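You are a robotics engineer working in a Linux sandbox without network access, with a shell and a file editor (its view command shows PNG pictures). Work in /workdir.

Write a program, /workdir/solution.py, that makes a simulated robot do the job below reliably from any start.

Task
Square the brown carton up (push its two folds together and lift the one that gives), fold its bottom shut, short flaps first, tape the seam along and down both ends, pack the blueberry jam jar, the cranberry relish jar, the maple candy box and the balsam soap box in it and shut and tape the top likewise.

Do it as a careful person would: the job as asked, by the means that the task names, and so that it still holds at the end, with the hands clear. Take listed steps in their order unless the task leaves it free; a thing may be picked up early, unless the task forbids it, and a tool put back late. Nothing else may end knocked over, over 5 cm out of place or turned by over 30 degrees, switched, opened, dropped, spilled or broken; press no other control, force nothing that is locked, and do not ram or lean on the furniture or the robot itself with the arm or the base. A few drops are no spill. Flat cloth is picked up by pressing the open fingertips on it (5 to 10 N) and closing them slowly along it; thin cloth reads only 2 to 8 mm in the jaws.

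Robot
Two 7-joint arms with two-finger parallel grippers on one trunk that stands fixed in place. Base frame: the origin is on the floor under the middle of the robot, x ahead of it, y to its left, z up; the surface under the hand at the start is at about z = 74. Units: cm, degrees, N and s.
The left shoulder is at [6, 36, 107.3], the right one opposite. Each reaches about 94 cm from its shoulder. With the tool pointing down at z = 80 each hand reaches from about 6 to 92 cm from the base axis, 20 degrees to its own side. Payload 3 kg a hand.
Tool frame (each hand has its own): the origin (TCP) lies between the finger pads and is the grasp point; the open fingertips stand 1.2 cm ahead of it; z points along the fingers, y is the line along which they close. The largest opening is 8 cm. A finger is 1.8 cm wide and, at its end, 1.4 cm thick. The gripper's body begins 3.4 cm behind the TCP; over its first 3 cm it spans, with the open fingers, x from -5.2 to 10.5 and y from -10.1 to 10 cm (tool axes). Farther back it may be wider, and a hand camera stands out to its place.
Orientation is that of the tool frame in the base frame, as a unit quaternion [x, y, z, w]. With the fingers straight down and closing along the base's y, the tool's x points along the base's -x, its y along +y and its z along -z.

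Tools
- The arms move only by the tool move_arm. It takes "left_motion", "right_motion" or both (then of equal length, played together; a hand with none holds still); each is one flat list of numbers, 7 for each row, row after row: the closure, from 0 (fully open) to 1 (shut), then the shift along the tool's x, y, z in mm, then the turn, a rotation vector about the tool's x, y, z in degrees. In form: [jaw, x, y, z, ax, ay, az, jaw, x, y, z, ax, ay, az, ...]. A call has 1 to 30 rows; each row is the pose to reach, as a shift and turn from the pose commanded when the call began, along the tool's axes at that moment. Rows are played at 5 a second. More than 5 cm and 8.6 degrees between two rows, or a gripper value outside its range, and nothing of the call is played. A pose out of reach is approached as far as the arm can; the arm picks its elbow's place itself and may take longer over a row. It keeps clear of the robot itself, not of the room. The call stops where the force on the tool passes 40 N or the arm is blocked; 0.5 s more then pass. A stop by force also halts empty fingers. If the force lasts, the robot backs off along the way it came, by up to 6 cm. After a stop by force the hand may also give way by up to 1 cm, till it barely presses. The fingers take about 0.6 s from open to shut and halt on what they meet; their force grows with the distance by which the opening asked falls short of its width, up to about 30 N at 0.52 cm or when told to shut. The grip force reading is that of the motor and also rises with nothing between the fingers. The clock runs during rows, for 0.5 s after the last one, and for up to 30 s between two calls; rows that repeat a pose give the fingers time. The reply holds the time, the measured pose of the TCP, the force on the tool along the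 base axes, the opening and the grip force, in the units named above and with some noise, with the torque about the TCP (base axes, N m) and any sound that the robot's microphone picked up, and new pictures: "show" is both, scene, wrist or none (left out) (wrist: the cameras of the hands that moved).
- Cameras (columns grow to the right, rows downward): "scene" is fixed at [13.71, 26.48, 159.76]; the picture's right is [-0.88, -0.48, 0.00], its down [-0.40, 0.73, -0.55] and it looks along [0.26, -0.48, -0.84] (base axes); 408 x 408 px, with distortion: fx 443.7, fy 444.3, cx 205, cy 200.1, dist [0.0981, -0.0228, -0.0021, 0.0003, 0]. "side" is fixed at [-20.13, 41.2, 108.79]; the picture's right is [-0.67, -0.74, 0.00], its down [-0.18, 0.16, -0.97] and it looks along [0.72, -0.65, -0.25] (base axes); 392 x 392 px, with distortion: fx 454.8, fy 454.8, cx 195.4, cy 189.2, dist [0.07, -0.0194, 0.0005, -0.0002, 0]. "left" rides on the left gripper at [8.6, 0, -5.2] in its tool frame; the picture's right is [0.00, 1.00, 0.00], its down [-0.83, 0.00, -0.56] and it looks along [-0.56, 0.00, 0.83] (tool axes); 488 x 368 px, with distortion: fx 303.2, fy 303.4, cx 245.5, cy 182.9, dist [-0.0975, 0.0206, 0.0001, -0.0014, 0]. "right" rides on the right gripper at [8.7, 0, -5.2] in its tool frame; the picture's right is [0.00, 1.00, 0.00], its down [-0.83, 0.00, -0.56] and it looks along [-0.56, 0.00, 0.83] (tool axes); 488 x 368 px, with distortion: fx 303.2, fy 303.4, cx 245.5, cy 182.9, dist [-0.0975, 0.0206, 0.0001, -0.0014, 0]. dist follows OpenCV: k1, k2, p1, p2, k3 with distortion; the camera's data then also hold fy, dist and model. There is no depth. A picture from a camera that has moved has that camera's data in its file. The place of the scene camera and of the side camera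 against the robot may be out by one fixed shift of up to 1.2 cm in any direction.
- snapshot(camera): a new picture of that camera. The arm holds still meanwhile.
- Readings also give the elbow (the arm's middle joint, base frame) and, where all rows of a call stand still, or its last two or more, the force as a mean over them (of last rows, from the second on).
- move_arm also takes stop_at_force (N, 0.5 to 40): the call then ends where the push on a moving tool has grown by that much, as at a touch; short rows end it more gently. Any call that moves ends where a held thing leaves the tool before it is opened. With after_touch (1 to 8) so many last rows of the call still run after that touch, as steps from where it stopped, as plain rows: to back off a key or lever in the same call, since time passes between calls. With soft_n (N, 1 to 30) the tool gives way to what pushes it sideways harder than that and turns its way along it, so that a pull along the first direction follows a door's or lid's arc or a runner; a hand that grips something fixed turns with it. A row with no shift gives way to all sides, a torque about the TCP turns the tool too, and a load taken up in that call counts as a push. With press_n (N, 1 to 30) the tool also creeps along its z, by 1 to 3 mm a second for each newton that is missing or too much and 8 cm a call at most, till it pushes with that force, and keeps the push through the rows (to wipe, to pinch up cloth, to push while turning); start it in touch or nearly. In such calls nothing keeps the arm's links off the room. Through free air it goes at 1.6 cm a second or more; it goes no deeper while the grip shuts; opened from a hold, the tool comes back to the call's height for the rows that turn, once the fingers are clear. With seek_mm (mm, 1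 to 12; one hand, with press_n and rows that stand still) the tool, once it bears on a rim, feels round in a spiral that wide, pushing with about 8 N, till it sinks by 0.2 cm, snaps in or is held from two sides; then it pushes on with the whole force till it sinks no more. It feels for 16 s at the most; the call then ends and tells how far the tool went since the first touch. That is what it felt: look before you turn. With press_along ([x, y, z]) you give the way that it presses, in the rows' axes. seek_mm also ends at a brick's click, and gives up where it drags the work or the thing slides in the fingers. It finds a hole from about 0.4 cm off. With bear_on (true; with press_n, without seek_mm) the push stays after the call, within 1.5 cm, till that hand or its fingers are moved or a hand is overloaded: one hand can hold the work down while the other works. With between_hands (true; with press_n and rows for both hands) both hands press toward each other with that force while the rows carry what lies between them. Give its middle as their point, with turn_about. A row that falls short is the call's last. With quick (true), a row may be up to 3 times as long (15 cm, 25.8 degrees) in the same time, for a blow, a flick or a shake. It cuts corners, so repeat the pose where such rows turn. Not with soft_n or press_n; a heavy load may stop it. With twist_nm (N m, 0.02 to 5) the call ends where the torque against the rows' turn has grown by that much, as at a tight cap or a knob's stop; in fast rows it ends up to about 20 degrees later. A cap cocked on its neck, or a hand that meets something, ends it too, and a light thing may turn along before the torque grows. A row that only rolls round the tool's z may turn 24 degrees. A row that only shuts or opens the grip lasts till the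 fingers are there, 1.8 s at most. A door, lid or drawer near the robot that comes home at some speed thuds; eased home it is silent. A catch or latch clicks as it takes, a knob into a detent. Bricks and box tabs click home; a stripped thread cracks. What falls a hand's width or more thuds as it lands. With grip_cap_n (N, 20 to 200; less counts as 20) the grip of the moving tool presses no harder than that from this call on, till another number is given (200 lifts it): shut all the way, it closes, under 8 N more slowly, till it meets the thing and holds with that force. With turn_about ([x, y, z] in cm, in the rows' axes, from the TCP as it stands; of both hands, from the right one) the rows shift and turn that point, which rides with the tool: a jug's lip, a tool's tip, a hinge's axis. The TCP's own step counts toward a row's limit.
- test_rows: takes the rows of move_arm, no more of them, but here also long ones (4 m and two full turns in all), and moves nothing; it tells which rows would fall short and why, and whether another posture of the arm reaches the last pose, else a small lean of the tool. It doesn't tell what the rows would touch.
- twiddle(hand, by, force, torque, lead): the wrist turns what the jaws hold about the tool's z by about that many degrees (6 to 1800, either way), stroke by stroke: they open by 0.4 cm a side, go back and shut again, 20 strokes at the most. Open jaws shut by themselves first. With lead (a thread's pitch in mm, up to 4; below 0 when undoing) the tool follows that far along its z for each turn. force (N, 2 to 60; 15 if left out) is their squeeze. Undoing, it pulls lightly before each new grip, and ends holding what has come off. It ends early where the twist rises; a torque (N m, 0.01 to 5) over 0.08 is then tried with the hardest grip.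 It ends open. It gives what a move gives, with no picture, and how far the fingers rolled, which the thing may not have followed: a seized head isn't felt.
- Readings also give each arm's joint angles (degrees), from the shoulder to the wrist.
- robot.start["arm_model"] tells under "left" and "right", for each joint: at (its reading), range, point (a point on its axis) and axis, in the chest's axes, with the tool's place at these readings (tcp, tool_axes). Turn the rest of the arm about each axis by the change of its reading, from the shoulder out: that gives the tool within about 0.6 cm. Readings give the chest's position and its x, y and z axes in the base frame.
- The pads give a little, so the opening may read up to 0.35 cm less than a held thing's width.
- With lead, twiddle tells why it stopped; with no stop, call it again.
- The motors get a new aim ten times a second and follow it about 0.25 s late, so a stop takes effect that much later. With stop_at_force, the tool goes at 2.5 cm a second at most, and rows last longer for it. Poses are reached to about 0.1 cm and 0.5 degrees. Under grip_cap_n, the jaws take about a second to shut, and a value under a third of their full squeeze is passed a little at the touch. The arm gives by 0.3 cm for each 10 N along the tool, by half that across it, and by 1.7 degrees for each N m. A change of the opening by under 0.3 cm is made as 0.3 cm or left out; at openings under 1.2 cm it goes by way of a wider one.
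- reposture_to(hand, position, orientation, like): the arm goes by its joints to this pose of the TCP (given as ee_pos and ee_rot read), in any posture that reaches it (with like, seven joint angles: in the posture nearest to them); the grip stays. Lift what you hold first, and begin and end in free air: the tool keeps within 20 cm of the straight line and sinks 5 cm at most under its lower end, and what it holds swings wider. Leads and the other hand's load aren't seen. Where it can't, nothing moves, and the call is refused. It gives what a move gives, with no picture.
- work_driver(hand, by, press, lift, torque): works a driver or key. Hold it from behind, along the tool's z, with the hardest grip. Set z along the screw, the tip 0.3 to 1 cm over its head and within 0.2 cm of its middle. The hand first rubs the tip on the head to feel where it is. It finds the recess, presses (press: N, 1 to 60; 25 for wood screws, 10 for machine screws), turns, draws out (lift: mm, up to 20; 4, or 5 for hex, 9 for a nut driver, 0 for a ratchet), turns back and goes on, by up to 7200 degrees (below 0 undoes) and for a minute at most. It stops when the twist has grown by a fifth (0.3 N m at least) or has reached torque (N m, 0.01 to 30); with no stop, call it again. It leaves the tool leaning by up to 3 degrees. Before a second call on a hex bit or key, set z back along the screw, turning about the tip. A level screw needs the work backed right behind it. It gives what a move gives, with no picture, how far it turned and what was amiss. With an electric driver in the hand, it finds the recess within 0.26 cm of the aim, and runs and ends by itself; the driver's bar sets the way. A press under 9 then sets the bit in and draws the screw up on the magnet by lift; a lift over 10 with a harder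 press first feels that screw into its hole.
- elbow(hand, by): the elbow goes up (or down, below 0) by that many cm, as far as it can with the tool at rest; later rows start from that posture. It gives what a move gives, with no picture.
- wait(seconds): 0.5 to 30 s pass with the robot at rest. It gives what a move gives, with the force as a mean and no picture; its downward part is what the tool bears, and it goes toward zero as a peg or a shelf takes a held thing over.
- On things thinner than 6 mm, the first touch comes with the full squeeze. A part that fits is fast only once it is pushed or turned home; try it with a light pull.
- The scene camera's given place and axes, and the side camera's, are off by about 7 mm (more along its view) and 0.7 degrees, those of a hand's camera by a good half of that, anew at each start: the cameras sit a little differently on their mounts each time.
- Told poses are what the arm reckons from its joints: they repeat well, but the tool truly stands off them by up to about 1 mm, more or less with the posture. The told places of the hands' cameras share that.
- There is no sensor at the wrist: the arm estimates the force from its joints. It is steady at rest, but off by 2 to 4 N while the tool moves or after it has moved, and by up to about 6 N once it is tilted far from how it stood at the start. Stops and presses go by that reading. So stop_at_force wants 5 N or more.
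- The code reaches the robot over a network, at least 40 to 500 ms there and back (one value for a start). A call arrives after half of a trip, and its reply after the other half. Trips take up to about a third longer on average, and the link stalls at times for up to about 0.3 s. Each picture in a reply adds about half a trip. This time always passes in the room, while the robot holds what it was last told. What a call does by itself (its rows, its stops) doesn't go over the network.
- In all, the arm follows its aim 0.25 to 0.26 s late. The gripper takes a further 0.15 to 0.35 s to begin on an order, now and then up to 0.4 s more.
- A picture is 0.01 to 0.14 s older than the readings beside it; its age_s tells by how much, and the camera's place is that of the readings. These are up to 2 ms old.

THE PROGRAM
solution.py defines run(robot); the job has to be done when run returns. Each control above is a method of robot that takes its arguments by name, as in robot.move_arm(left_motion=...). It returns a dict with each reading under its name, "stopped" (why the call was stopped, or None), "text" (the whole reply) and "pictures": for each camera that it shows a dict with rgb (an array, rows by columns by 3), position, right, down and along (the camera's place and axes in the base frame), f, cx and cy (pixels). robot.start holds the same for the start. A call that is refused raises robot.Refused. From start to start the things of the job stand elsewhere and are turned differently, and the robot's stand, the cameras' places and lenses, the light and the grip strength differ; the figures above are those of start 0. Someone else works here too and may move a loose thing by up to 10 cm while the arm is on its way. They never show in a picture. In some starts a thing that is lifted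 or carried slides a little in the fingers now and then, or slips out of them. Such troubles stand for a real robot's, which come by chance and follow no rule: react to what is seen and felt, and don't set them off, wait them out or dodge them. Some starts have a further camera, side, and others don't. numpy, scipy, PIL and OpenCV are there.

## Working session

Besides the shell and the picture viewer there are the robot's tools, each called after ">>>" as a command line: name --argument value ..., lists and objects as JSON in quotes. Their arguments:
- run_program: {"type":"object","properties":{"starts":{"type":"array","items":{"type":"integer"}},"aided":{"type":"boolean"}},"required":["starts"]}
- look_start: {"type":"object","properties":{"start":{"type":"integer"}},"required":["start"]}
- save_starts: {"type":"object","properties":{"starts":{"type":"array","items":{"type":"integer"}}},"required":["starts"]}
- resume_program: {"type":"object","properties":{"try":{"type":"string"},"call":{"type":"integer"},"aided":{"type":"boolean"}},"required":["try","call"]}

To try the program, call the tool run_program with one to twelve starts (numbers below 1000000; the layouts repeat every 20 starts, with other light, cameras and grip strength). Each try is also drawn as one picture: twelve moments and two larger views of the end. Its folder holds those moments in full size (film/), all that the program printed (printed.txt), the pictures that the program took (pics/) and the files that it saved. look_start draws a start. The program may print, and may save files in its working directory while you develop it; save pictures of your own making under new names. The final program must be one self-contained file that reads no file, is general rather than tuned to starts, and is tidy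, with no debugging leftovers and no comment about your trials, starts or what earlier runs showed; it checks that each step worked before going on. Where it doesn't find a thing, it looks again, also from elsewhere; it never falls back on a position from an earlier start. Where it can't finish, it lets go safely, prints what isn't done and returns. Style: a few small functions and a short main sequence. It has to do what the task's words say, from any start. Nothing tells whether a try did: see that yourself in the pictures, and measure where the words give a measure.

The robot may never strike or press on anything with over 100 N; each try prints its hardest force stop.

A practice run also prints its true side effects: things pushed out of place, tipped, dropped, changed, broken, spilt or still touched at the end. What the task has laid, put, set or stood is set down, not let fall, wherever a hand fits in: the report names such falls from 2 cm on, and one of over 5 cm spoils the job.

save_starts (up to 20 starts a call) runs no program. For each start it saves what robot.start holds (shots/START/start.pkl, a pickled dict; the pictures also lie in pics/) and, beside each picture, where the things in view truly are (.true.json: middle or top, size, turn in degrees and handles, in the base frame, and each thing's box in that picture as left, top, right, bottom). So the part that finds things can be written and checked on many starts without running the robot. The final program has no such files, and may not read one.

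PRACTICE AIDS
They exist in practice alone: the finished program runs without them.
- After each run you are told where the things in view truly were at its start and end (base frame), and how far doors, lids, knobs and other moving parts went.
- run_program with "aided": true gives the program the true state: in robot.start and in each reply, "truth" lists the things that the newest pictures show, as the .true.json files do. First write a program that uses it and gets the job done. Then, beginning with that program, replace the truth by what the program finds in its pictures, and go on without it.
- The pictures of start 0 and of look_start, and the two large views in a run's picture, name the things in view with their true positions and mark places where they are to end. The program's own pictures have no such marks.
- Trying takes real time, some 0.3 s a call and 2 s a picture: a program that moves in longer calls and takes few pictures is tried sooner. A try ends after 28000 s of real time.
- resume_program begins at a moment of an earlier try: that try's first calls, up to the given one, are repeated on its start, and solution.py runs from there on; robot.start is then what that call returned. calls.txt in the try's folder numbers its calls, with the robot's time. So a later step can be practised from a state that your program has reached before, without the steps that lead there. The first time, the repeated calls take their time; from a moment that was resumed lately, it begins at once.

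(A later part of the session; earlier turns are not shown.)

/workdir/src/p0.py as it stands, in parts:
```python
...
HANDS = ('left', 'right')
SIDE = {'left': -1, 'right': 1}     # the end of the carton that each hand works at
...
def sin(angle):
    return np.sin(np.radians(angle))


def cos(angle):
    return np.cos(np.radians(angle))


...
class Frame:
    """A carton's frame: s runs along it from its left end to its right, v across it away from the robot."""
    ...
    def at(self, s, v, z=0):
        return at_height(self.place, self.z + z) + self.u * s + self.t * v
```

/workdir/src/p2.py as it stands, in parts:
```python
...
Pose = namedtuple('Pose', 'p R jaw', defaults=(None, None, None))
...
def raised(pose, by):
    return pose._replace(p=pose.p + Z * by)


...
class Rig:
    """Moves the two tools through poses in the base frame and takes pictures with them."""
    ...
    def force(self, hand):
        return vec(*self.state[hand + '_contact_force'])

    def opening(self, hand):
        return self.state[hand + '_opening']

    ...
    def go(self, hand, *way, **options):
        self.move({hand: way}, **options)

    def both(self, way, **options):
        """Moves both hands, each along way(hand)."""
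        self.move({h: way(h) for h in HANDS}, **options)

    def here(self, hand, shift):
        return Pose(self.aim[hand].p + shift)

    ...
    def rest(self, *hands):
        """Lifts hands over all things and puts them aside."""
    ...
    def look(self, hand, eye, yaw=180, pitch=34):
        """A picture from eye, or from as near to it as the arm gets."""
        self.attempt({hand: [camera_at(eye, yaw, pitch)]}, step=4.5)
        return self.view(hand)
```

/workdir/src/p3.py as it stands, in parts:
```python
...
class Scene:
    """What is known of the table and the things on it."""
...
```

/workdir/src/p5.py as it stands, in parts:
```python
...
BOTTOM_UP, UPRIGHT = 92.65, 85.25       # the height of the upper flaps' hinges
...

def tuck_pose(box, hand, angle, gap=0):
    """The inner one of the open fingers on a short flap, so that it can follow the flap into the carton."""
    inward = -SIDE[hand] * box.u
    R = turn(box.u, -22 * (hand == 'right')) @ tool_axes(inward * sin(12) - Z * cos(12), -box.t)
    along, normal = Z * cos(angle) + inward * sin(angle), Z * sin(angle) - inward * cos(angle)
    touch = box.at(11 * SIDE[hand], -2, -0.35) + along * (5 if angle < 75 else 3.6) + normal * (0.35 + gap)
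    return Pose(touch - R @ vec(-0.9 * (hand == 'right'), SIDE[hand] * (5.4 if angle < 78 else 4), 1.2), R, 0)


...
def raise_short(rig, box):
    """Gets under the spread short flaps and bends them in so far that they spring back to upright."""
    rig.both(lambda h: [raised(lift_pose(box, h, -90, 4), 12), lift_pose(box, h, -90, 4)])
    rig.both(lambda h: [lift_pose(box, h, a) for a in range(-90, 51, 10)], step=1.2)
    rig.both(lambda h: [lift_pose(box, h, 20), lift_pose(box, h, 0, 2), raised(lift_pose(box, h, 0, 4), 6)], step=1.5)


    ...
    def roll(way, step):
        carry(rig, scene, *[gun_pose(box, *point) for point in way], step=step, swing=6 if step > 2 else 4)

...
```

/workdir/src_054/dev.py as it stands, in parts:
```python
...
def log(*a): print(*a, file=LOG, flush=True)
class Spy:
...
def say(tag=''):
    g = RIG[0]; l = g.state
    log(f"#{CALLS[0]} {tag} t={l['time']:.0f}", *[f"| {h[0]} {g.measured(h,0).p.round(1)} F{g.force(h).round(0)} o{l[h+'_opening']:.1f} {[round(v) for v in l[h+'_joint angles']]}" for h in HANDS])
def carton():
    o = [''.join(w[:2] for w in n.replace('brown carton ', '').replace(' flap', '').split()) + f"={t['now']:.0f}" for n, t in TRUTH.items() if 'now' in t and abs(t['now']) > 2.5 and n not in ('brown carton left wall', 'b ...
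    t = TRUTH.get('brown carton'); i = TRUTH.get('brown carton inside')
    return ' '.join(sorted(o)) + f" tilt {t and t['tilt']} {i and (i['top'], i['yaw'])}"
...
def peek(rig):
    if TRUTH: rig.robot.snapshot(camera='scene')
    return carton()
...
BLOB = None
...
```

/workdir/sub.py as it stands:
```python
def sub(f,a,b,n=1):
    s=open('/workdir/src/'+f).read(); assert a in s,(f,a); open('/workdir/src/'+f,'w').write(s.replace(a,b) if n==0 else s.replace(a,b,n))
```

```bash
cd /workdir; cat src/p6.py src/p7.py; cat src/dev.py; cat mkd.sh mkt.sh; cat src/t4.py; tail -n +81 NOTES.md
```

```text
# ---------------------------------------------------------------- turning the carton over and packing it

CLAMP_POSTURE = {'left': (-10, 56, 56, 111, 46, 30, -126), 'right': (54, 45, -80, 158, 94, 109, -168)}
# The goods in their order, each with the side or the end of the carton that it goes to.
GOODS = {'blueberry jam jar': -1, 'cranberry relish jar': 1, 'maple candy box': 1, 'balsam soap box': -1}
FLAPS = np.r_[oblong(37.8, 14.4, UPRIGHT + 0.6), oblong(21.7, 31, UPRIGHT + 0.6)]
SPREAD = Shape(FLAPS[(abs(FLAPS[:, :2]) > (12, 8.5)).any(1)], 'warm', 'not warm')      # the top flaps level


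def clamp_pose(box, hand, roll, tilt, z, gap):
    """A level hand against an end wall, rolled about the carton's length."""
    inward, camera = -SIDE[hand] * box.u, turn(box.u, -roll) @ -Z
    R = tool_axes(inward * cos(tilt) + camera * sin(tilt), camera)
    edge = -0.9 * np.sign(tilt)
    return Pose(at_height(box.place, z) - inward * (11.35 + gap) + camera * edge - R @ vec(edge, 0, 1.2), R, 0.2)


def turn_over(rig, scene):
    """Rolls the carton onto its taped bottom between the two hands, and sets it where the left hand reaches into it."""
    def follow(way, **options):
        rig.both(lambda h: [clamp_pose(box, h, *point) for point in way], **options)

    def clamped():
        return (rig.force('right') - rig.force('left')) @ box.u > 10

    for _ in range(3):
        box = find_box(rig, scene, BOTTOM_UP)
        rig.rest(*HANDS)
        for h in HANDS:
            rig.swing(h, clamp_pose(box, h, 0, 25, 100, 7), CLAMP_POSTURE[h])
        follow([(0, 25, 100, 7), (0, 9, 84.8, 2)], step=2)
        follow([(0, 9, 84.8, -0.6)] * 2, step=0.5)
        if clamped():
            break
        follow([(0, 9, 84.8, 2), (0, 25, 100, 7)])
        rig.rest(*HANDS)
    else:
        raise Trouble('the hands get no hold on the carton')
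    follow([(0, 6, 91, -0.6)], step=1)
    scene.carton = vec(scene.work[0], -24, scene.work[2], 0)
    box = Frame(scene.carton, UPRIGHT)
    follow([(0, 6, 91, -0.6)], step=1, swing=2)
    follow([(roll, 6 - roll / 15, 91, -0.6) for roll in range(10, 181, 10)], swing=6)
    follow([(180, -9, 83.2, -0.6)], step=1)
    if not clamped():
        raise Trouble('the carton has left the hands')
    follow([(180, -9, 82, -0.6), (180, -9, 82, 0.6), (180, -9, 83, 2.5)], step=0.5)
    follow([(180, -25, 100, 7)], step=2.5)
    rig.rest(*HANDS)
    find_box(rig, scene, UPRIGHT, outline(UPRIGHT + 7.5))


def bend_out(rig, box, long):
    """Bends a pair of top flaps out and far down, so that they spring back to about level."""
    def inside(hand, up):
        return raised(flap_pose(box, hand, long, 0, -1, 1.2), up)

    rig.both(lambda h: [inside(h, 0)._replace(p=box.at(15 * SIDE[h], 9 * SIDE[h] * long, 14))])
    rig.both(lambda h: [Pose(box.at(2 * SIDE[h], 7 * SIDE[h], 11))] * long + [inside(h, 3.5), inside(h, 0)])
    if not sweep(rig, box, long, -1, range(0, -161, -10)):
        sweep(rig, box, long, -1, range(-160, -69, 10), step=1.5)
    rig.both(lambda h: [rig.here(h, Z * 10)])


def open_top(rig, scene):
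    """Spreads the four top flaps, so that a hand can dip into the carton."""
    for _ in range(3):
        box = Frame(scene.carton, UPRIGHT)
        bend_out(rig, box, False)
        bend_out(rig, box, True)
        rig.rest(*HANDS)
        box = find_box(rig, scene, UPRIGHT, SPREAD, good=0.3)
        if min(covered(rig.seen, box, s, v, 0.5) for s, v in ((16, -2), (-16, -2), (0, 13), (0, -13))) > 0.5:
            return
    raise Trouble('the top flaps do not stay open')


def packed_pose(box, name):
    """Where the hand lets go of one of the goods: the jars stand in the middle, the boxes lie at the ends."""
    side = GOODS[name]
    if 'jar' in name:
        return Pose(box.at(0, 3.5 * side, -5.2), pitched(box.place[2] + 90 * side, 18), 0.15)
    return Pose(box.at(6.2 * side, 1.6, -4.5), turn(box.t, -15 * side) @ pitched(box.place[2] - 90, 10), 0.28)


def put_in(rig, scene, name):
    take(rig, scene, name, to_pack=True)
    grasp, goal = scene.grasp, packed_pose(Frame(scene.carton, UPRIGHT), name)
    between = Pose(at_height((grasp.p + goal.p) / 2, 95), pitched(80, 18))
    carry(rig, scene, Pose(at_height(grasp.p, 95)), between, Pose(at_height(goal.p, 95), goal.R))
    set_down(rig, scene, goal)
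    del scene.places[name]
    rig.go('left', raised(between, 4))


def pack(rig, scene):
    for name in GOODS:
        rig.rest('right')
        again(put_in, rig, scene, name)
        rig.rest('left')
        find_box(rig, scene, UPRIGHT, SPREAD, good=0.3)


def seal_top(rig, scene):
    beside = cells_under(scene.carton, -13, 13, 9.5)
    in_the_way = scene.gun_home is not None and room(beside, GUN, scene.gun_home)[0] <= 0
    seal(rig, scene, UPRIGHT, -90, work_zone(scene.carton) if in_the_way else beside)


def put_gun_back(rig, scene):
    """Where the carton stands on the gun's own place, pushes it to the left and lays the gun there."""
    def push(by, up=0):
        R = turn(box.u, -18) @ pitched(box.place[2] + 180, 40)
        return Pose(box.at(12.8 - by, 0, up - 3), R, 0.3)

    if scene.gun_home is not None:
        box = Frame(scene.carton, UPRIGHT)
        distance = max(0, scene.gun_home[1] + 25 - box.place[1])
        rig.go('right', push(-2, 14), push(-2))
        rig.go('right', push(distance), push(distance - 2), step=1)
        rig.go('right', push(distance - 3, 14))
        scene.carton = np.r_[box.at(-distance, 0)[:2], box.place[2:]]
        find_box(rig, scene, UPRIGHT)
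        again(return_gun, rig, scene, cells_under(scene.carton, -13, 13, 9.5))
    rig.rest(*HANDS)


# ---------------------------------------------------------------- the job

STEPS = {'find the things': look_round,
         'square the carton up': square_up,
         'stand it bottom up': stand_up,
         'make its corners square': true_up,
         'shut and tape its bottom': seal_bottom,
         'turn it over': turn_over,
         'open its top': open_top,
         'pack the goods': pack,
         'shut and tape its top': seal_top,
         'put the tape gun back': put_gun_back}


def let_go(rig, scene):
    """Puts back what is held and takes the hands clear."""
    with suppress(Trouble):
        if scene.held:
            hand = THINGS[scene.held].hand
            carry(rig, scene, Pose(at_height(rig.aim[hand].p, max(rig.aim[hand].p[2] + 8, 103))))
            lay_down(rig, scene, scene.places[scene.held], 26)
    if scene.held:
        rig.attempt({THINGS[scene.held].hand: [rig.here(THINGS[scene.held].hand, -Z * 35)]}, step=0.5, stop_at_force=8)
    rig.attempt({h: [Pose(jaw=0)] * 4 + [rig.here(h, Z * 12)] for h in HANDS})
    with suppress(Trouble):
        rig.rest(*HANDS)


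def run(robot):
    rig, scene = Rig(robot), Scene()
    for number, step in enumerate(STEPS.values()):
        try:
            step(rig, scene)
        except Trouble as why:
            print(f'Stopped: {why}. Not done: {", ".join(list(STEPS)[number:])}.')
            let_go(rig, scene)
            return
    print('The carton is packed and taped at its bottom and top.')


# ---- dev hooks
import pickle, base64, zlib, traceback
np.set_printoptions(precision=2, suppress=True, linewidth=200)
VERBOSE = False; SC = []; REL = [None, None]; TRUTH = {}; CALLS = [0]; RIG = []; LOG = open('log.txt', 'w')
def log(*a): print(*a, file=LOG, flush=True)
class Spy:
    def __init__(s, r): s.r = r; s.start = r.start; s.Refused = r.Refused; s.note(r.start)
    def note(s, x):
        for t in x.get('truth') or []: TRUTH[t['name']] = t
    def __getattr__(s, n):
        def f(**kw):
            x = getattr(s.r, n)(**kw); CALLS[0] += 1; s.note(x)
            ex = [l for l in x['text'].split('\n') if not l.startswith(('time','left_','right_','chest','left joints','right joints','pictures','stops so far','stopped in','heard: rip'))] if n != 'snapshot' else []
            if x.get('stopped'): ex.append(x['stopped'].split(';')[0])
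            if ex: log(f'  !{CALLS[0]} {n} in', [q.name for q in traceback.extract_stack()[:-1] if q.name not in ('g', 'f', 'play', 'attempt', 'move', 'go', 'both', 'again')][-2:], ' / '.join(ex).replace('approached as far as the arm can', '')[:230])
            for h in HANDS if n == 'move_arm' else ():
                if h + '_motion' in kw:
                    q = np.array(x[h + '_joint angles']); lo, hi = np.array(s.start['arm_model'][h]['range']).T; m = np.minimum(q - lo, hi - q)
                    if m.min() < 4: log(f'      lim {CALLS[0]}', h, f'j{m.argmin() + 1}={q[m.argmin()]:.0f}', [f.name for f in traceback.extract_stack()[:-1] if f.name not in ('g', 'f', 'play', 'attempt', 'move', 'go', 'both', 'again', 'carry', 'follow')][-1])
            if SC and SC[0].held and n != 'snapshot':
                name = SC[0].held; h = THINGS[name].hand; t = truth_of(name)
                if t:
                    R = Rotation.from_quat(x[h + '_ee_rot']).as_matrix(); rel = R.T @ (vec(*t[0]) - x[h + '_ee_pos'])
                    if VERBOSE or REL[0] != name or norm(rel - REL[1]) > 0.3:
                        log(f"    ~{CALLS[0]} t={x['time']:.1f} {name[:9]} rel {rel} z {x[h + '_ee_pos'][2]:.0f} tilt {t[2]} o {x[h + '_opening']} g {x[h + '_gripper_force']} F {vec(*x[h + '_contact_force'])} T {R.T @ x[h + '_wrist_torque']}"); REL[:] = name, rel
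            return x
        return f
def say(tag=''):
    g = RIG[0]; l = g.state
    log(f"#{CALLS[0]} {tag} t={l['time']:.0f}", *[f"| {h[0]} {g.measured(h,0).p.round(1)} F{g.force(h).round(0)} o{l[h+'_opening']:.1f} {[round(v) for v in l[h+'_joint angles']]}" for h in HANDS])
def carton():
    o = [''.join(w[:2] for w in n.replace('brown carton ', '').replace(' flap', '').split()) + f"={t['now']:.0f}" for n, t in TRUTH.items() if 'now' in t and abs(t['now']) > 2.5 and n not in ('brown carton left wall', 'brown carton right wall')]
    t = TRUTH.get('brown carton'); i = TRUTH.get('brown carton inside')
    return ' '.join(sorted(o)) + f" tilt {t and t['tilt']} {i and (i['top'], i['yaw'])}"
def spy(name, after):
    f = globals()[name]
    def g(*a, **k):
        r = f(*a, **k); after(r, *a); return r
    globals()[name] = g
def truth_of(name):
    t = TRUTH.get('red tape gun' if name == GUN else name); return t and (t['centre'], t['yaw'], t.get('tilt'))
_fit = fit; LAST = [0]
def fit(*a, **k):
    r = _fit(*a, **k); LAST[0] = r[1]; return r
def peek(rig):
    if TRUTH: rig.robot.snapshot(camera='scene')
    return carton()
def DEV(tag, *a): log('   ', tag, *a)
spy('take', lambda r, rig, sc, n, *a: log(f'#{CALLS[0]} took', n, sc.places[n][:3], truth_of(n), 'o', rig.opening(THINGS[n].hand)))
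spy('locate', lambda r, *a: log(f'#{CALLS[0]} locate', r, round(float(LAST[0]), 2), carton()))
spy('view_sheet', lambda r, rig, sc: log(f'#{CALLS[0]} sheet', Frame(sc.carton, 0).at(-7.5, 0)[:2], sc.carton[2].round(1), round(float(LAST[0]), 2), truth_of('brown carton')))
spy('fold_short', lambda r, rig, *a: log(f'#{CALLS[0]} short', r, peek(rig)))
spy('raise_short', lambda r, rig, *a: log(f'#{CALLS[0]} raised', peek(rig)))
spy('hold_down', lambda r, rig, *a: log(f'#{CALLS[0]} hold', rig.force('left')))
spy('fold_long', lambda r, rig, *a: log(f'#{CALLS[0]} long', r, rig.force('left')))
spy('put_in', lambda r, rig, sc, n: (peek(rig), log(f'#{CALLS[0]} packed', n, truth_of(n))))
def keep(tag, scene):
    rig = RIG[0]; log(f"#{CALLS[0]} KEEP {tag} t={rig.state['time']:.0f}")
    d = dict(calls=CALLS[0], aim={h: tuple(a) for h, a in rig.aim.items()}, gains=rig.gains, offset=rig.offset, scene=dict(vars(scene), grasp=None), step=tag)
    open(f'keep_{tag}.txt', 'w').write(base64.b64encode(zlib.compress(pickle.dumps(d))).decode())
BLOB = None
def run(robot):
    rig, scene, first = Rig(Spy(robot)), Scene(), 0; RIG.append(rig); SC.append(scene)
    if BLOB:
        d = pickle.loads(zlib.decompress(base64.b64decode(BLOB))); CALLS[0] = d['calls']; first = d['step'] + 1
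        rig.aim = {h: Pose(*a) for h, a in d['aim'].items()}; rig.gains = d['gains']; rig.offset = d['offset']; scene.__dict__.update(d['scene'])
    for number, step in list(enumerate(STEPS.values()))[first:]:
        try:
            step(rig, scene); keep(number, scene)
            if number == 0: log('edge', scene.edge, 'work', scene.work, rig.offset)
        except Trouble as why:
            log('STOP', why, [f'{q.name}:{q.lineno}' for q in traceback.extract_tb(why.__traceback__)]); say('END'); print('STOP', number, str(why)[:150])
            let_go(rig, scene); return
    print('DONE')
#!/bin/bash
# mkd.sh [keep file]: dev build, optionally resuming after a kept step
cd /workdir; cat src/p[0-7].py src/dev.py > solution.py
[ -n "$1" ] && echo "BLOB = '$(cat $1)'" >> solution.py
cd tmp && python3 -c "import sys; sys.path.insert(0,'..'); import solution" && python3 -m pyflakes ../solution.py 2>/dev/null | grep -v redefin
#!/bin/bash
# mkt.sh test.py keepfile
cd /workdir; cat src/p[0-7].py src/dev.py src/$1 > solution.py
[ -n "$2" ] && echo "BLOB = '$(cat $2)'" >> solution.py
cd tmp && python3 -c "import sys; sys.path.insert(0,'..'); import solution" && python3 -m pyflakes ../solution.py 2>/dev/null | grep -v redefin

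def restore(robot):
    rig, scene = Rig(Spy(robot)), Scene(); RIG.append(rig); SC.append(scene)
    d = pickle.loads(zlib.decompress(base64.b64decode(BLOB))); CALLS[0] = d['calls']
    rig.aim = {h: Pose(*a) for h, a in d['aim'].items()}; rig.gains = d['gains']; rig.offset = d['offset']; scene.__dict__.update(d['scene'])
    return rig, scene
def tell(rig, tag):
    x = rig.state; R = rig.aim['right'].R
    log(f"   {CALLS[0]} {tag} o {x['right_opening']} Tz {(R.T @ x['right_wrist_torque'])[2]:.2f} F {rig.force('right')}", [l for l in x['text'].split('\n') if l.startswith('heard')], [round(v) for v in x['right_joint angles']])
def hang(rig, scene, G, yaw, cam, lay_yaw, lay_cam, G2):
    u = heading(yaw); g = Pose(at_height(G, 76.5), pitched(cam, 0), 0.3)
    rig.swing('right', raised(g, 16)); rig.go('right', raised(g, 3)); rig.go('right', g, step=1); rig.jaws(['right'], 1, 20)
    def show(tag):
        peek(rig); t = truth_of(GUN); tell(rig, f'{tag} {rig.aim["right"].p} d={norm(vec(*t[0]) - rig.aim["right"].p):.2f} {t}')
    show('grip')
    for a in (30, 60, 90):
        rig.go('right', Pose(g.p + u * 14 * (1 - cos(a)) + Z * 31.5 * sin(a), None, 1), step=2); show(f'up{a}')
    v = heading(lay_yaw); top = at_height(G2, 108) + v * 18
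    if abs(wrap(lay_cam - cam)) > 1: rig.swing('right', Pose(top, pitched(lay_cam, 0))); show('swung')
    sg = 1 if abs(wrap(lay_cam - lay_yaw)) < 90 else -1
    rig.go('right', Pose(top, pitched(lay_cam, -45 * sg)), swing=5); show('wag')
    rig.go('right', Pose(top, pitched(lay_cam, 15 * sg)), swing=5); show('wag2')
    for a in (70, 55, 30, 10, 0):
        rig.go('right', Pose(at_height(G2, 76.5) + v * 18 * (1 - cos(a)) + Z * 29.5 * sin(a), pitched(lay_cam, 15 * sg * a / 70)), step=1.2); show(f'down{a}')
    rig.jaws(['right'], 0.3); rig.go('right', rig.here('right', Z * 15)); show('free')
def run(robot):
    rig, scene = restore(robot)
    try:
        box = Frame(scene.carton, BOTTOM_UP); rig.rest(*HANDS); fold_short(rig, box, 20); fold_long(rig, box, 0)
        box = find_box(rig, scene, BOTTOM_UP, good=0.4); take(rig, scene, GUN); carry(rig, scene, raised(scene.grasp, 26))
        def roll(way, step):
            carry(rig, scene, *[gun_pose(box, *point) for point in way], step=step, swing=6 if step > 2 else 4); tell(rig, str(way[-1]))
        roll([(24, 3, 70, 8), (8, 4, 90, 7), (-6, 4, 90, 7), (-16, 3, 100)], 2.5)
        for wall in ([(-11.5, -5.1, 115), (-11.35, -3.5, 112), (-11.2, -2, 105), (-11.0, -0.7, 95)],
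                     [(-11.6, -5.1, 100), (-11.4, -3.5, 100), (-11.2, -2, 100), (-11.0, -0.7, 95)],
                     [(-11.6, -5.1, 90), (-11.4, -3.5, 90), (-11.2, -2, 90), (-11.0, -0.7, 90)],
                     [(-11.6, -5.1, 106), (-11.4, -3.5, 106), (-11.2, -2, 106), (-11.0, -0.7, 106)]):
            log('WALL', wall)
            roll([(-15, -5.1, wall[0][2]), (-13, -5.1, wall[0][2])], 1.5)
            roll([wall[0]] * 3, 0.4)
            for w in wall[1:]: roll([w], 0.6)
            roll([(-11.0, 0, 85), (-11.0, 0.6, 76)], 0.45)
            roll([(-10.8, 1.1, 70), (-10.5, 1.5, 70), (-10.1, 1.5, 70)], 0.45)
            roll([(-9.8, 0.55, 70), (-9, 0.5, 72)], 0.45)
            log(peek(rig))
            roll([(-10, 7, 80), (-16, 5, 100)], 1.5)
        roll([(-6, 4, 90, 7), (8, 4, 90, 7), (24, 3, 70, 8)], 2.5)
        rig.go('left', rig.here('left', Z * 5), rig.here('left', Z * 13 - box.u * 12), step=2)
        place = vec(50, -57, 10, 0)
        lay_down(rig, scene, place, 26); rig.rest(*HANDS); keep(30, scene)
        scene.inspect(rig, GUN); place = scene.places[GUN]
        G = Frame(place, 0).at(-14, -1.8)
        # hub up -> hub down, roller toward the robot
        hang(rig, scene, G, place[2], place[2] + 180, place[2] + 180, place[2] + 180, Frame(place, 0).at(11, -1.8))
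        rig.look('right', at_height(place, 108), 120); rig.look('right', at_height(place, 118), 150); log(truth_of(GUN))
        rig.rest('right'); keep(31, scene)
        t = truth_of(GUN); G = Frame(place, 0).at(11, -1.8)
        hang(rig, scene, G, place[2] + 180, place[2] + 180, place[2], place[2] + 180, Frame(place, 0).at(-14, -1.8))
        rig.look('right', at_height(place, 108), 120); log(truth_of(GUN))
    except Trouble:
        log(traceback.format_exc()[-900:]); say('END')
```

```bash
cd /workdir; ls runs | tail -30; grep -H " short \| raised \| long " runs/054*/log.txt runs/051*/log.txt | cut -c1-200
```

```text
045_start23
045_start26
045_start29
045_start39
046_start23
047_start23
048_start44
048_start46
048_start49
048_start51
049_start51
050_start64
050_start66
050_start69
050_start71
051_start73
051_start84
051_start86
051_start89
052_start86
053_start86
054_start100
054_start101
054_start102
054_start103
054_start105
054_start106
054_start107
054_start109
055_start102
runs/054_start100/log.txt:#121 short True bawa=90 lebo=95 ribo=90 tilt 90 ([42.5, -25.0, 92.1], -112.0)
runs/054_start100/log.txt:#129 long True [ 0.1  1.1 18.5]
runs/054_start100/log.txt:#307 raised babo=90 bato=-85 bawa=88 frbo=90 frto=-83 lebo=90 leto=10 ribo=90 rito=-74 tilt 90 ([43.2, -22.4, 74.8], -110.0)
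runs/054_start100/log.txt:#319 short False babo=90 bato=-84 bawa=88 frbo=90 frto=-83 lebo=90 leto=77 ribo=90 rito=-66 tilt 90 ([43.0, -22.6, 74.8], -109.0)
runs/054_start100/log.txt:#325 raised babo=90 bato=-84 bawa=88 frbo=90 frto=-83 lebo=90 leto=76 ribo=90 rito=-85 tilt 90 ([43.3, -21.7, 74.8], -108.0)
runs/054_start100/log.txt:#337 short False babo=90 bato=-84 bawa=88 frbo=90 frto=-83 lebo=90 leto=77 ribo=90 rito=-66 tilt 90 ([43.0, -22.3, 74.8], -108.0)
runs/054_start100/log.txt:#343 raised babo=90 bato=-84 bawa=88 frbo=90 frto=-83 lebo=90 leto=76 ribo=90 rito=-85 tilt 90 ([43.3, -21.3, 74.8], -107.0)
runs/054_start100/log.txt:#355 short False babo=90 bato=-84 bawa=88 frbo=90 frto=-83 lebo=90 leto=79 ribo=90 rito=-66 tilt 90 ([42.9, -22.5, 74.8], -107.0)
runs/054_start101/log.txt:#110 short True bawa=92 lebo=93 ribo=89 tilt 90 ([43.9, -24.8, 92.1], -111.0)
runs/054_start101/log.txt:#118 long True [ 1.5 -0.6 14.8]
runs/054_start101/log.txt:#164 long True [ 2.1 -0.5 17.3]
runs/054_start101/log.txt:#210 long True [ 2.4 -0.8 15.2]
runs/054_start101/log.txt:#389 raised babo=90 bato=-88 bawa=88 frbo=90 frto=-86 lebo=90 leto=9 ribo=90 rito=10 tilt 90 ([44.7, -24.2, 74.8], -112.0)
runs/054_start101/log.txt:#401 short True babo=90 bato=-87 bawa=88 frbo=90 frto=-86 lebo=90 leto=84 ribo=90 rito=88 tilt 90 ([44.7, -24.2, 74.8], -112.0)
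runs/054_start101/log.txt:#408 long False [ 0.3 -1.2 -1.2]
runs/054_start101/log.txt:#413 raised babo=90 bato=-24 bawa=88 frbo=90 frto=10 lebo=90 leto=83 ribo=90 rito=88 tilt 90 ([46.8, -24.6, 74.8], -112.0)
runs/054_start101/log.txt:#425 short True babo=90 bato=-24 bawa=88 frbo=90 frto=10 lebo=90 leto=84 ribo=90 rito=94 tilt 90 ([46.8, -24.6, 74.8], -112.0)
runs/054_start101/log.txt:#434 long True [-0.2 -3.2 20.3]
runs/054_start102/log.txt:#136 short True bawa=91 lebo=92 ribo=90 tilt 90 ([42.5, -24.9, 92.1], -111.0)
runs/054_start102/log.txt:#144 long True [-0.3 -0.3 17. ]
runs/054_start102/log.txt:#190 long True [ 0.3 -0.6 14.5]
runs/054_start102/log.txt:#237 long True [ 1.4 -1.  17.8]
runs/054_start103/log.txt:#108 short True bawa=91 lebo=89 ribo=93 tilt 90 ([42.4, -25.0, 92.1], -112.0)
runs/054_start103/log.txt:#116 long True [ 0.2  1.3 13.3]
runs/054_start103/log.txt:#283 raised babo=90 bato=-85 bawa=88 frbo=90 frto=-83 lebo=90 leto=9 ribo=90 rito=10 tilt 90 ([42.7, -24.2, 74.8], -114.0)
runs/054_start103/log.txt:#295 short True babo=90 bato=-85 bawa=88 frbo=90 frto=-83 lebo=90 leto=87 ribo=90 rito=91 tilt 90 ([42.7, -24.2, 74.8], -114.0)
runs/054_start103/log.txt:#304 long True [ 0.   1.2 18.2]
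runs/054_start105/log.txt:#93 short True bawa=91 lebo=91 ribo=90 tilt 90 ([42.6, -25.0, 92.1], -111.0)
runs/054_start105/log.txt:#101 long True [-1.9 -1.3 18. ]
runs/054_start105/log.txt:#267 raised babo=90 bato=-84 bawa=88 frbo=90 frto=-83 lebo=90 leto=10 ribo=90 rito=10 tilt 90 ([42.2, -24.2, 74.8], -112.0)
runs/054_start105/log.txt:#279 short True babo=90 bato=-84 bawa=88 frbo=90 frto=-83 lebo=90 leto=84 ribo=90 rito=91 tilt 90 ([42.2, -24.2, 74.8], -112.0)
runs/054_start105/log.txt:#288 long True [-2.6 -1.6 18.6]
runs/054_start106/log.txt:  !70 move_arm in ['tip_up', 'rest'] left hand out of reach, : row 2 (row 2: the arm is stretched; short by 1.9 cm and 0.0 degrees)
runs/054_start106/log.txt:STOP left hand out of reach, approached as far as the arm can: row 2 (row 2: the arm is stretched; short by 1.9 cm and 0.0 degrees) ['run:1242', 'stand_up:778', 'tip_up:770',
runs/054_start106/log.txt:  !71 move_arm in ['run', 'let_go'] left hand out of reach, : row 5 (row 5: the arm is stretched; short by 2.6 cm and 0.0 degrees)
runs/054_start107/log.txt:#123 short True bawa=90 lebo=90 ribo=91 tilt 90 ([42.6, -24.8, 92.1], -113.0)
runs/054_start107/log.txt:#131 long True [-0.9  0.  20.9]
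runs/054_start109/log.txt:#113 short True bawa=90 lebo=94 ribo=89 tilt 90 ([42.5, -25.2, 92.1], -113.0)
runs/054_start109/log.txt:#121 long True [ 1.  -1.4 17.5]
runs/054_start109/log.txt:#288 raised babo=90 bato=-84 bawa=88 frbo=90 frto=-82 lebo=90 leto=10 ribo=90 rito=10 tilt 90 ([42.5, -24.0, 74.8], -112.0)
runs/054_start109/log.txt:#300 short True babo=90 bato=-84 bawa=88 frbo=90 frto=-82 lebo=90 leto=84 ribo=90 rito=90 tilt 90 ([42.5, -24.0, 74.8], -112.0)
runs/054_start109/log.txt:#307 long False [ 0.2  1.2 -0.3]
runs/054_start109/log.txt:#312 raised babo=90 bato=-22 bawa=88 frbo=90 frto=9 lebo=90 leto=84 ribo=90 rito=89 tilt 90 ([44.7, -24.5, 74.8], -112.0)
runs/054_start109/log.txt:#324 short True babo=90 bato=-22 bawa=88 frbo=90 frto=9 lebo=90 leto=84 ribo=90 rito=97 tilt 90 ([44.7, -24.5, 74.8], -112.0)
runs/054_start109/log.txt:#333 long True [-3.8 -0.4 18.9]
runs/051_start73/log.txt:#145 short True bawa=91 lebo=93 ribo=91 tilt 90 ([43.9, -25.9, 92.1], -112.0)
runs/051_start73/log.txt:#153 long True [-0.7 -0.5 17.4]
runs/051_start73/log.txt:#317 raised babo=90 bato=-83 bawa=88 frbo=90 frto=-84 lebo=90 leto=9 ribo=90 rito=10 tilt 90 ([44.2, -23.4, 74.8], -105.0)
runs/051_start73/log.txt:#329 short True babo=90 bato=-83 bawa=88 frbo=90 frto=-84 lebo=90 leto=87 ribo=90 rito=88 tilt 90 ([44.2, -23.4, 74.8], -105.0)
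runs/051_start73/log.txt:#338 long True [-0.3  0.9 16.4]
runs/051_start84/log.txt:#110 short True bawa=91 lebo=91 ribo=91 tilt 90 ([42.5, -25.9, 92.1], -112.0)
runs/051_start84/log.txt:#118 long True [ 2.4  2.8 12.5]
runs/051_start84/log.txt:#290 raised babo=90 bato=-86 bawa=88 frbo=90 frto=-84 lebo=90 leto=10 ribo=90 rito=10 tilt 90 ([42.6, -25.5, 74.8], -109.0)
runs/051_start84/log.txt:#302 short True babo=90 bato=-86 bawa=88 frbo=90 frto=-84 lebo=90 leto=88 ribo=90 rito=88 tilt 90 ([42.6, -25.5, 74.8], -109.0)
runs/051_start84/log.txt:#311 long True [ 2.2  2.4 12.9]
runs/051_start86/log.txt:#110 short True bawa=91 lebo=93 ribo=88 tilt 90 ([50.5, -32.7, 92.1], -89.0)
runs/051_start86/log.txt:  !112 move_arm in ['seal', 'fold_long'] left hand out of reach, : row 14 (row 14: the arm would meet the other arm; short by 2.4 cm and 0.0 degrees)
runs/051_start86/log.txt:STOP left hand out of reach, approached as far as the arm can: row 14 (row 14: the arm would meet the other arm; short by 2.4 cm and 0.0 degrees) ['run:1234', 'seal_bottom:100
runs/051_start89/log.txt:#113 short True bawa=91 lebo=92 ribo=91 tilt 90 ([42.6, -25.8, 92.1], -112.0)
runs/051_start89/log.txt:#121 long True [-0.7  1.8 18.5]
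runs/051_start89/log.txt:#290 raised babo=90 bato=-84 bawa=88 frbo=90 frto=-83 lebo=90 leto=9 ribo=90 rito=10 tilt 90 ([43.4, -25.4, 74.8], -106.0)
runs/051_start89/log.txt:#302 short True babo=90 bato=-84 bawa=88 frbo=90 frto=-83 lebo=90 leto=88 ribo=90 rito=86 tilt 90 ([43.4, -25.4, 74.8], -106.0)
runs/051_start89/log.txt:#311 long True [-1.2 -1.1 18.5]
```

```bash
cd /workdir; python3 - <<'E'
from sub import sub
sub('p5.py',"""    rig.go('left', rig.here('left', Z * 5), rig.here('left', Z * 13 - box.u * 12), step=2)

""","""    roll([(24, 3, 70, 8)], 2.5)
    rig.go('left', rig.here('left', Z * 5), rig.here('left', Z * 13 - box.u * 12), step=2)

""")
sub('dev.py',"def keep(tag","""_wait = Rig.wait
def wait(rig, seconds):
    _wait(rig, seconds)
    if seconds > 15: log(f'#{CALLS[0]} dwell', ' '.join(w for w in peek(rig).split() if w[:2] in ('le', 'ri')), rig.force('left'), rig.force('right'))
Rig.wait = wait
def keep(tag""")
E
grep -n "KEEP" runs/054_start105/log.txt runs/054_start100/log.txt; ./mkd.sh runs/054_start105/keep_7.txt; echo ok
```

```text
runs/054_start105/log.txt:1:#17 KEEP 0 t=24
runs/054_start105/log.txt:9:#58 KEEP 1 t=125
runs/054_start105/log.txt:11:#70 KEEP 2 t=152
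runs/054_start105/log.txt:13:#80 KEEP 3 t=171
runs/054_start105/log.txt:30:#142 KEEP 4 t=332
runs/054_start105/log.txt:33:#162 KEEP 5 t=380
runs/054_start105/log.txt:35:#177 KEEP 6 t=417
runs/054_start105/log.txt:57:#260 KEEP 7 t=580
runs/054_start100/log.txt:1:#17 KEEP 0 t=24
runs/054_start100/log.txt:12:#86 KEEP 1 t=180
runs/054_start100/log.txt:14:#98 KEEP 2 t=208
runs/054_start100/log.txt:16:#108 KEEP 3 t=229
runs/054_start100/log.txt:35:#170 KEEP 4 t=392
runs/054_start100/log.txt:38:#190 KEEP 5 t=441
runs/054_start100/log.txt:40:#205 KEEP 6 t=477
runs/054_start100/log.txt:60:#300 KEEP 7 t=670
ok
```

>>> resume_program --try "054_start105" --call 260 --aided true

```text
start 105: the program ran to its end; ended at 745 s after 52 calls; force stops 1, the hardest at 50 N; side effects: none; picture: runs/056_start105/film.png
truly, at the start (base frame, cm): brown carton middle [44.5, -11.2, 74.2], turned -97.0 degrees; blueberry jam jar middle [49.2, 14.5, 76.8], turned 161.0 degrees; brown carton inside top [39.5, -10.6, 81.8], turned -97.0 degrees; cranberry relish jar middle [54.5, 26.2, 76.8], turned -32.0 degrees; maple candy box middle [31.3, 10.1, 75.5], turned 90.0 degrees; balsam soap box middle [37.1, 24.2, 75.5], turned 124.0 degrees; brown carton back top flap middle [52.0, -27.2, 75.1], turned to 0.0 degrees (shut 90.0, open 0.0); carton leaflet middle [74.6, -16.4, 87.3], turned -97.0 degrees; brown carton front top flap middle [53.8, -12.3, 74.2], turned to 0.0 degrees (shut 90.0, open 0.0); brown carton back wall middle [42.7, -26.1, 75.1], turned to 178.0 degrees (shut 90.0, open 0.0); brown carton right top flap middle [51.2, -30.6, 74.4], turned to -0.0 degrees (shut 90.0, open 0.0); brown carton left top flap middle [53.8, -8.8, 74.8],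 turned to 0.0 degrees (shut 90.0, open 0.0); brown carton right wall middle [42.3, -29.6, 74.4], turned to 2.0 degrees (shut 90.0, open 0.0); brown carton left wall middle [44.9, -7.7, 74.8], turned to 2.0 degrees (shut 90.0, open 0.0); brown carton back bottom flap middle [33.4, -25.0, 75.1], turned to 0.0 degrees (shut 90.0, open 0.0); brown carton front bottom flap middle [35.1, -10.1, 74.2], turned to 0.0 degrees (shut 90.0, open 0.0)
truly, at the end (base frame, cm): brown carton middle [46.4, -25.8, 79.7], turned -112.0 degrees; blueberry jam jar middle [36.1, -21.2, 77.1], turned -95.0 degrees; brown carton inside top [39.3, -23.0, 74.8], turned -112.0 degrees; cranberry relish jar middle [42.9, -24.2, 77.1], turned -120.0 degrees; maple candy box middle [35.7, -28.8, 76.2], turned 164.0 degrees; balsam soap box middle [41.7, -16.1, 76.2], turned 151.0 degrees; red tape gun middle [42.3, -55.3, 76.9], turned 8.0 degrees; brown carton front top flap middle [45.8, -25.6, 89.1], turned to 9.5 degrees (shut 90.0, open 0.0); brown carton right top flap middle [36.8, -29.6, 85.2], turned to 86.1 degrees (shut 90.0, open 0.0); brown carton right wall middle [35.3, -33.1, 79.7], turned to 92.0 degrees (shut 90.0, open 0.0); brown carton back top flap middle [33.3, -20.0, 89.0], turned to 15.4 degrees (shut 90.0, open 0.0)
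truly, parts that move: brown carton back top flap turns from 90 (shut) to 0 (open) degrees: 0 at the start, -161.6 to 90.4 on the way, 15.4 at the end; brown carton front top flap turns from 90 (shut) to 0 (open) degrees: 0 at the start, -158.5 to 72.2 on the way, 9.5 at the end; brown carton back wall turns from 90 (shut) to 0 (open) degrees: 178 at the start, 45 to 178 on the way, 88 at the end; brown carton right top flap turns from 90 (shut) to 0 (open) degrees: -0 at the start, -161.7 to 149.5 on the way, 86.1 at the end; brown carton left top flap turns from 90 (shut) to 0 (open) degrees: 0 at the start, -159.3 to 156.4 on the way, 94 at the end; brown carton right wall turns from 90 (shut) to 0 (open) degrees: 2 at the start, 2 to 135 on the way, 92 at the end; brown carton left wall turns from 90 (shut) to 0 (open) degrees: 2 at the start, 2 to 135 on the way, 92 at the end; brown carton back bottom flap turns from 90 (shut) to 0 (open) degrees: 0 at the start, 0 to 90.4 on the way, 90 at the end
STOP 8 stopped in row 6 (left hand): the force on the tool passed its limit at 50 N (the readings are from after the stop); the commanded pose is now the mea
```

```bash
cd /workdir; cat runs/056_start105/log.txt | cut -c1-330; ls runs/056_start105/pics runs/056_start105/film
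```

```text
#265 raised babo=90 bato=-85 bawa=88 frbo=90 frto=-83 lebo=90 leto=9 ribo=90 rito=10 tilt 90 ([42.0, -24.5, 74.8], -112.0)
#269 dwell lebo=90 leto=151 ribo=90 rito=147 [-2.7 -4.4  1.5] [ 0.3  4.4 -2. ]
#278 short True babo=90 bato=-85 bawa=88 frbo=90 frto=-83 lebo=90 leto=89 ribo=90 rito=83 tilt 90 ([42.0, -24.5, 74.8], -112.0)
      lim 280 left j7=115 fold_long
  !281 move_arm in ['fold_long', 'sweep'] stopped in row 30 (left hand): the force on the tool changed by as much as was asked
#285 long False [-1.4 -1.6  0.3]
#288 raised babo=90 bato=9 bawa=88 frbo=90 frto=-30 lebo=90 leto=89 ribo=90 rito=83 tilt 90 ([39.3, -23.2, 74.8], -110.0)
#292 dwell lebo=90 leto=156 ribo=90 rito=150 [-3.5 -2.8  2.9] [ 2.2  3.  -0.6]
#301 short True babo=90 bato=9 bawa=88 frbo=90 frto=-30 lebo=90 leto=94 ribo=90 rito=86 tilt 90 ([39.3, -23.2, 74.8], -110.0)
  !308 move_arm in ['fold_long', 'hold_down'] stopped in row 6 (left hand): the force on the tool passed its limit at 50 N (the readings are from after the stop)
STOP stopped in row 6 (left hand): the force on the tool passed its limit at 50 N (the readings are from after the stop); the commanded pose is now the measured one ['run:1324', 'seal_top:1190', 'seal:1068', 'g:1288', 'fold_long:999', 'g:1288', 'hold_down:980', 'go:282', 'move:279']
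#308 END t=737 | l [ 38.2 -29.   88.9] F[-1.  2.  6.] o8.0 [39, 40, 24, 100, -107, 18, 102] | r [ 47.  -22.5  87.4] F[ 2. -3.  2.] o8.0 [14, 18, -5, 126, 22, 73, 19]
runs/056_start105/film:
00_0s.png
01_28s.png
02_64s.png
03_94s.png
04_141s.png
05_177s.png
06_274s.png
07_345s.png
08_487s.png
09_595s.png
10_705s.png
11_745s.png

runs/056_start105/pics:
304_right.json
304_right.png
310_scene.json
310_scene.png
314_scene.json
314_scene.png
320_right.json
320_right.png
323_scene.json
323_scene.png
333_scene.json
333_scene.png
338_scene.json
338_scene.png
344_right.json
344_right.png
347_scene.json
347_scene.png
```

View /workdir/runs/056_start105/film.png

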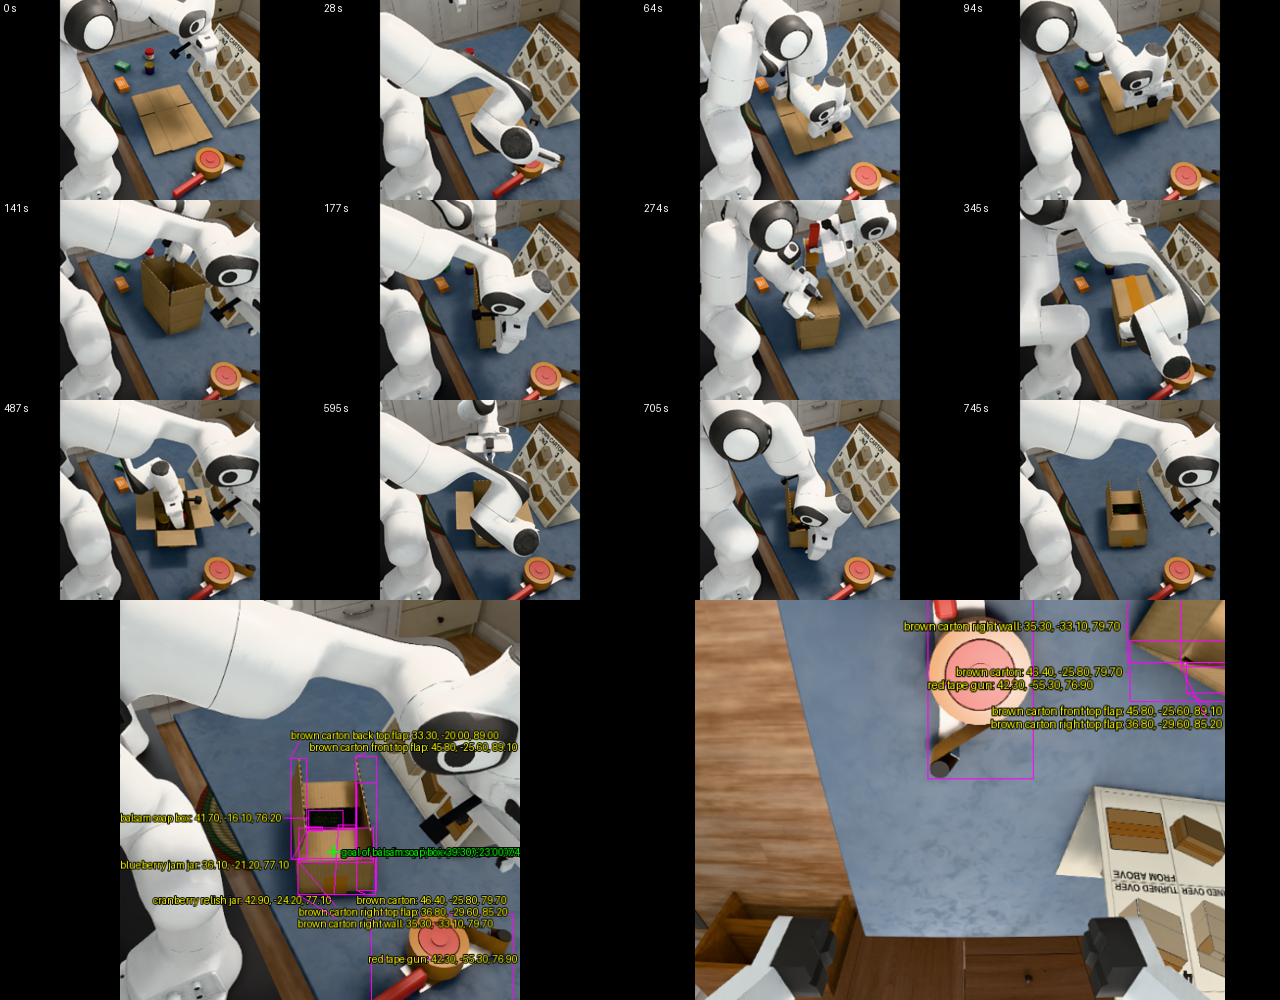

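```bash
cd /workdir; python3 - <<'E'
from sub import sub
sub('p5.py','''def tuck_pose(box, hand, angle, gap=0):''','''def tuck_pose(box, hand, angle, gap=0, opening=8):''')
sub('p5.py','''SIDE[hand] * (5.4 if angle < 78 else 4), 1.2), R, 0)''','''SIDE[hand] * (opening / 2 + 1.4 * (angle < 78)), 1.2), R, 1 - opening / 8)''')
E
cat > src/t5.py <<'E'

def restore(robot):
    rig, scene = Rig(Spy(robot)), Scene(); RIG.append(rig); SC.append(scene)
    d = pickle.loads(zlib.decompress(base64.b64decode(BLOB))); CALLS[0] = d['calls']
    rig.aim = {h: Pose(*a) for h, a in d['aim'].items()}; rig.gains = d['gains']; rig.offset = d['offset']; scene.__dict__.update(d['scene'])
    return rig, scene
def run(robot):
    rig, scene = restore(robot)
    try:
        box = Frame(scene.carton, UPRIGHT); log(scene.carton); rig.rest(*HANDS); raise_short(rig, box)
        rig.both(lambda h: [raised(tuck_pose(box, h, 0, 3), 8), tuck_pose(box, h, 0, 3)])
        rig.both(lambda h: [tuck_pose(box, h, a) for a in (0, 15, 30, 45, 60, 77, 79, 90, 105, 120, 135)], step=1)
        for W in (2.9, 2.5, 2.1, 1.75):
            si = 11.25 - W * cos(12)
            a = min(np.arange(130, 175, 0.25), key=lambda a: abs(11 - 3.6 * sin(a) + 0.35 * cos(a) - si))
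            rig.both(lambda h: [tuck_pose(box, h, a, 0, W)] * (4 if W < 2.8 else 4), step=0.6 if W > 2.8 else 1)
            rig.wait(1)
            log(W, a, rig.opening('left'), rig.opening('right'), rig.state['left_gripper_force'], rig.state['right_gripper_force'], peek(rig)[45:], rig.force('left'), rig.force('right'))
        rig.wait(18)
        rig.both(lambda h: [tuck_pose(box, h, a, 0, w) for a, w in ((140, 4), (130, 6), (110, 8), (90, 8), (79, 8))], step=1.2)
        rig.both(lambda h: [rig.here(h, Z * 12 + box.u * SIDE[h] * 4)], step=2.5)
        rig.rest(*HANDS); log(peek(rig))
        rig.look('right', box.at(24, 0, 26), box.place[2] + 250, 34); log(carton())
        rig.rest('right'); keep(7, scene)
    except Trouble:
        log(traceback.format_exc()[-900:]); say('END')
E
./mkt.sh t5.py runs/054_start105/keep_7.txt; echo ok
```

```text
ok
```

>>> resume_program --try "054_start105" --call 260 --aided true

```text
start 105: the program ran to its end; ended at 608 s after 12 calls; force stops 0; side effects: gift carton right is still touched; gift carton left is still touched; gift carton left top is still touched; gift carton right top is still touched; picture: runs/057_start105/film.png
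truly, at the start (base frame, cm): brown carton middle [44.5, -11.2, 74.2], turned -97.0 degrees; blueberry jam jar middle [49.2, 14.5, 76.8], turned 161.0 degrees; brown carton inside top [39.5, -10.6, 81.8], turned -97.0 degrees; cranberry relish jar middle [54.5, 26.2, 76.8], turned -32.0 degrees; maple candy box middle [31.3, 10.1, 75.5], turned 90.0 degrees; balsam soap box middle [37.1, 24.2, 75.5], turned 124.0 degrees; brown carton back top flap middle [52.0, -27.2, 75.1], turned to 0.0 degrees (shut 90.0, open 0.0); carton leaflet middle [74.6, -16.4, 87.3], turned -97.0 degrees; brown carton front top flap middle [53.8, -12.3, 74.2], turned to 0.0 degrees (shut 90.0, open 0.0); brown carton back wall middle [42.7, -26.1, 75.1], turned to 178.0 degrees (shut 90.0, open 0.0); brown carton right top flap middle [51.2, -30.6, 74.4], turned to -0.0 degrees (shut 90.0, open 0.0); brown carton left top flap middle [53.8, -8.8, 74.8], turned to 0.0 degrees (shut 90.0, open 0.0); brown carton right wall middle [42.3, -29.6, 74.4], turned to 2.0 degrees (shut 90.0, open 0.0); brown carton left wall middle [44.9, -7.7, 74.8], turned to 2.0 degrees (shut 90.0, open 0.0); brown carton back bottom flap middle [33.4, -25.0, 75.1], turned to 0.0 degrees (shut 90.0, open 0.0); brown carton front bottom flap middle [35.1, -10.1, 74.2], turned to 0.0 degrees (shut 90.0, open 0.0)
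truly, at the end (base frame, cm): brown carton middle [49.0, -27.4, 79.7], turned -112.0 degrees; blueberry jam jar middle [38.8, -22.7, 77.2], turned -96.0 degrees; brown carton inside top [41.9, -24.5, 74.8], turned -112.0 degrees; cranberry relish jar middle [45.5, -25.8, 77.2], turned -120.0 degrees; maple candy box middle [38.3, -30.3, 76.2], turned 163.0 degrees; balsam soap box middle [44.4, -17.6, 76.2], turned 150.0 degrees; brown carton left top flap middle [45.3, -16.1, 82.0], turned to 140.8 degrees (shut 90.0, open 0.0); brown carton right top flap middle [38.7, -32.6, 81.8], turned to 145.4 degrees (shut 90.0, open 0.0); brown carton left wall middle [46.3, -13.9, 79.7], turned to 92.3 degrees (shut 90.0, open 0.0); brown carton right wall middle [37.8, -34.6, 79.7], turned to 92.3 degrees (shut 90.0, open 0.0); brown carton left bottom flap middle [44.7, -17.4, 74.6], turned to 89.8 degrees (shut 90.0, open 0.0); brown carton back wall middle [35.0, -21.1, 79.7], turned to 87.7 degrees (shut 90.0, open 0.0); brown carton back bottom flap middle [38.6, -22.5, 74.2], turned to 90.1 degrees (shut 90.0, open 0.0); brown carton back top flap middle [31.5, -19.6, 85.7], turned to -84.7 degrees (shut 90.0, open 0.0); brown carton front bottom flap middle [45.5, -26.0, 74.2], turned to 90.1 degrees (shut 90.0, open 0.0); brown carton front top flap middle [52.5, -28.9, 85.8], turned to -82.9 degrees (shut 90.0, open 0.0)
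truly, parts that move: brown carton back top flap turns from 90 (shut) to 0 (open) degrees: 0 at the start, -84.8 to 0 on the way, -84.7 at the end; brown carton front top flap turns from 90 (shut) to 0 (open) degrees: 0 at the start, -83 to 0 on the way, -82.9 at the end; brown carton back wall turns from 90 (shut) to 0 (open) degrees: 178 at the start, 87.7 to 178 on the way, 87.7 at the end; brown carton right top flap turns from 90 (shut) to 0 (open) degrees: -0 at the start, -85.1 to 145.4 on the way, 145.4 at the end; brown carton left top flap turns from 90 (shut) to 0 (open) degrees: 0 at the start, -83.5 to 140.8 on the way, 140.8 at the end; brown carton right wall turns from 90 (shut) to 0 (open) degrees: 2 at the start, 2 to 92.3 on the way, 92.3 at the end; brown carton left wall turns from 90 (shut) to 0 (open) degrees: 2 at the start, 2 to 92.3 on the way, 92.3 at the end; brown carton back bottom flap turns from 90 (shut) to 0 (open) degrees: 0 at the start, 0 to 90.2 on the way, 90.1 at the end
```

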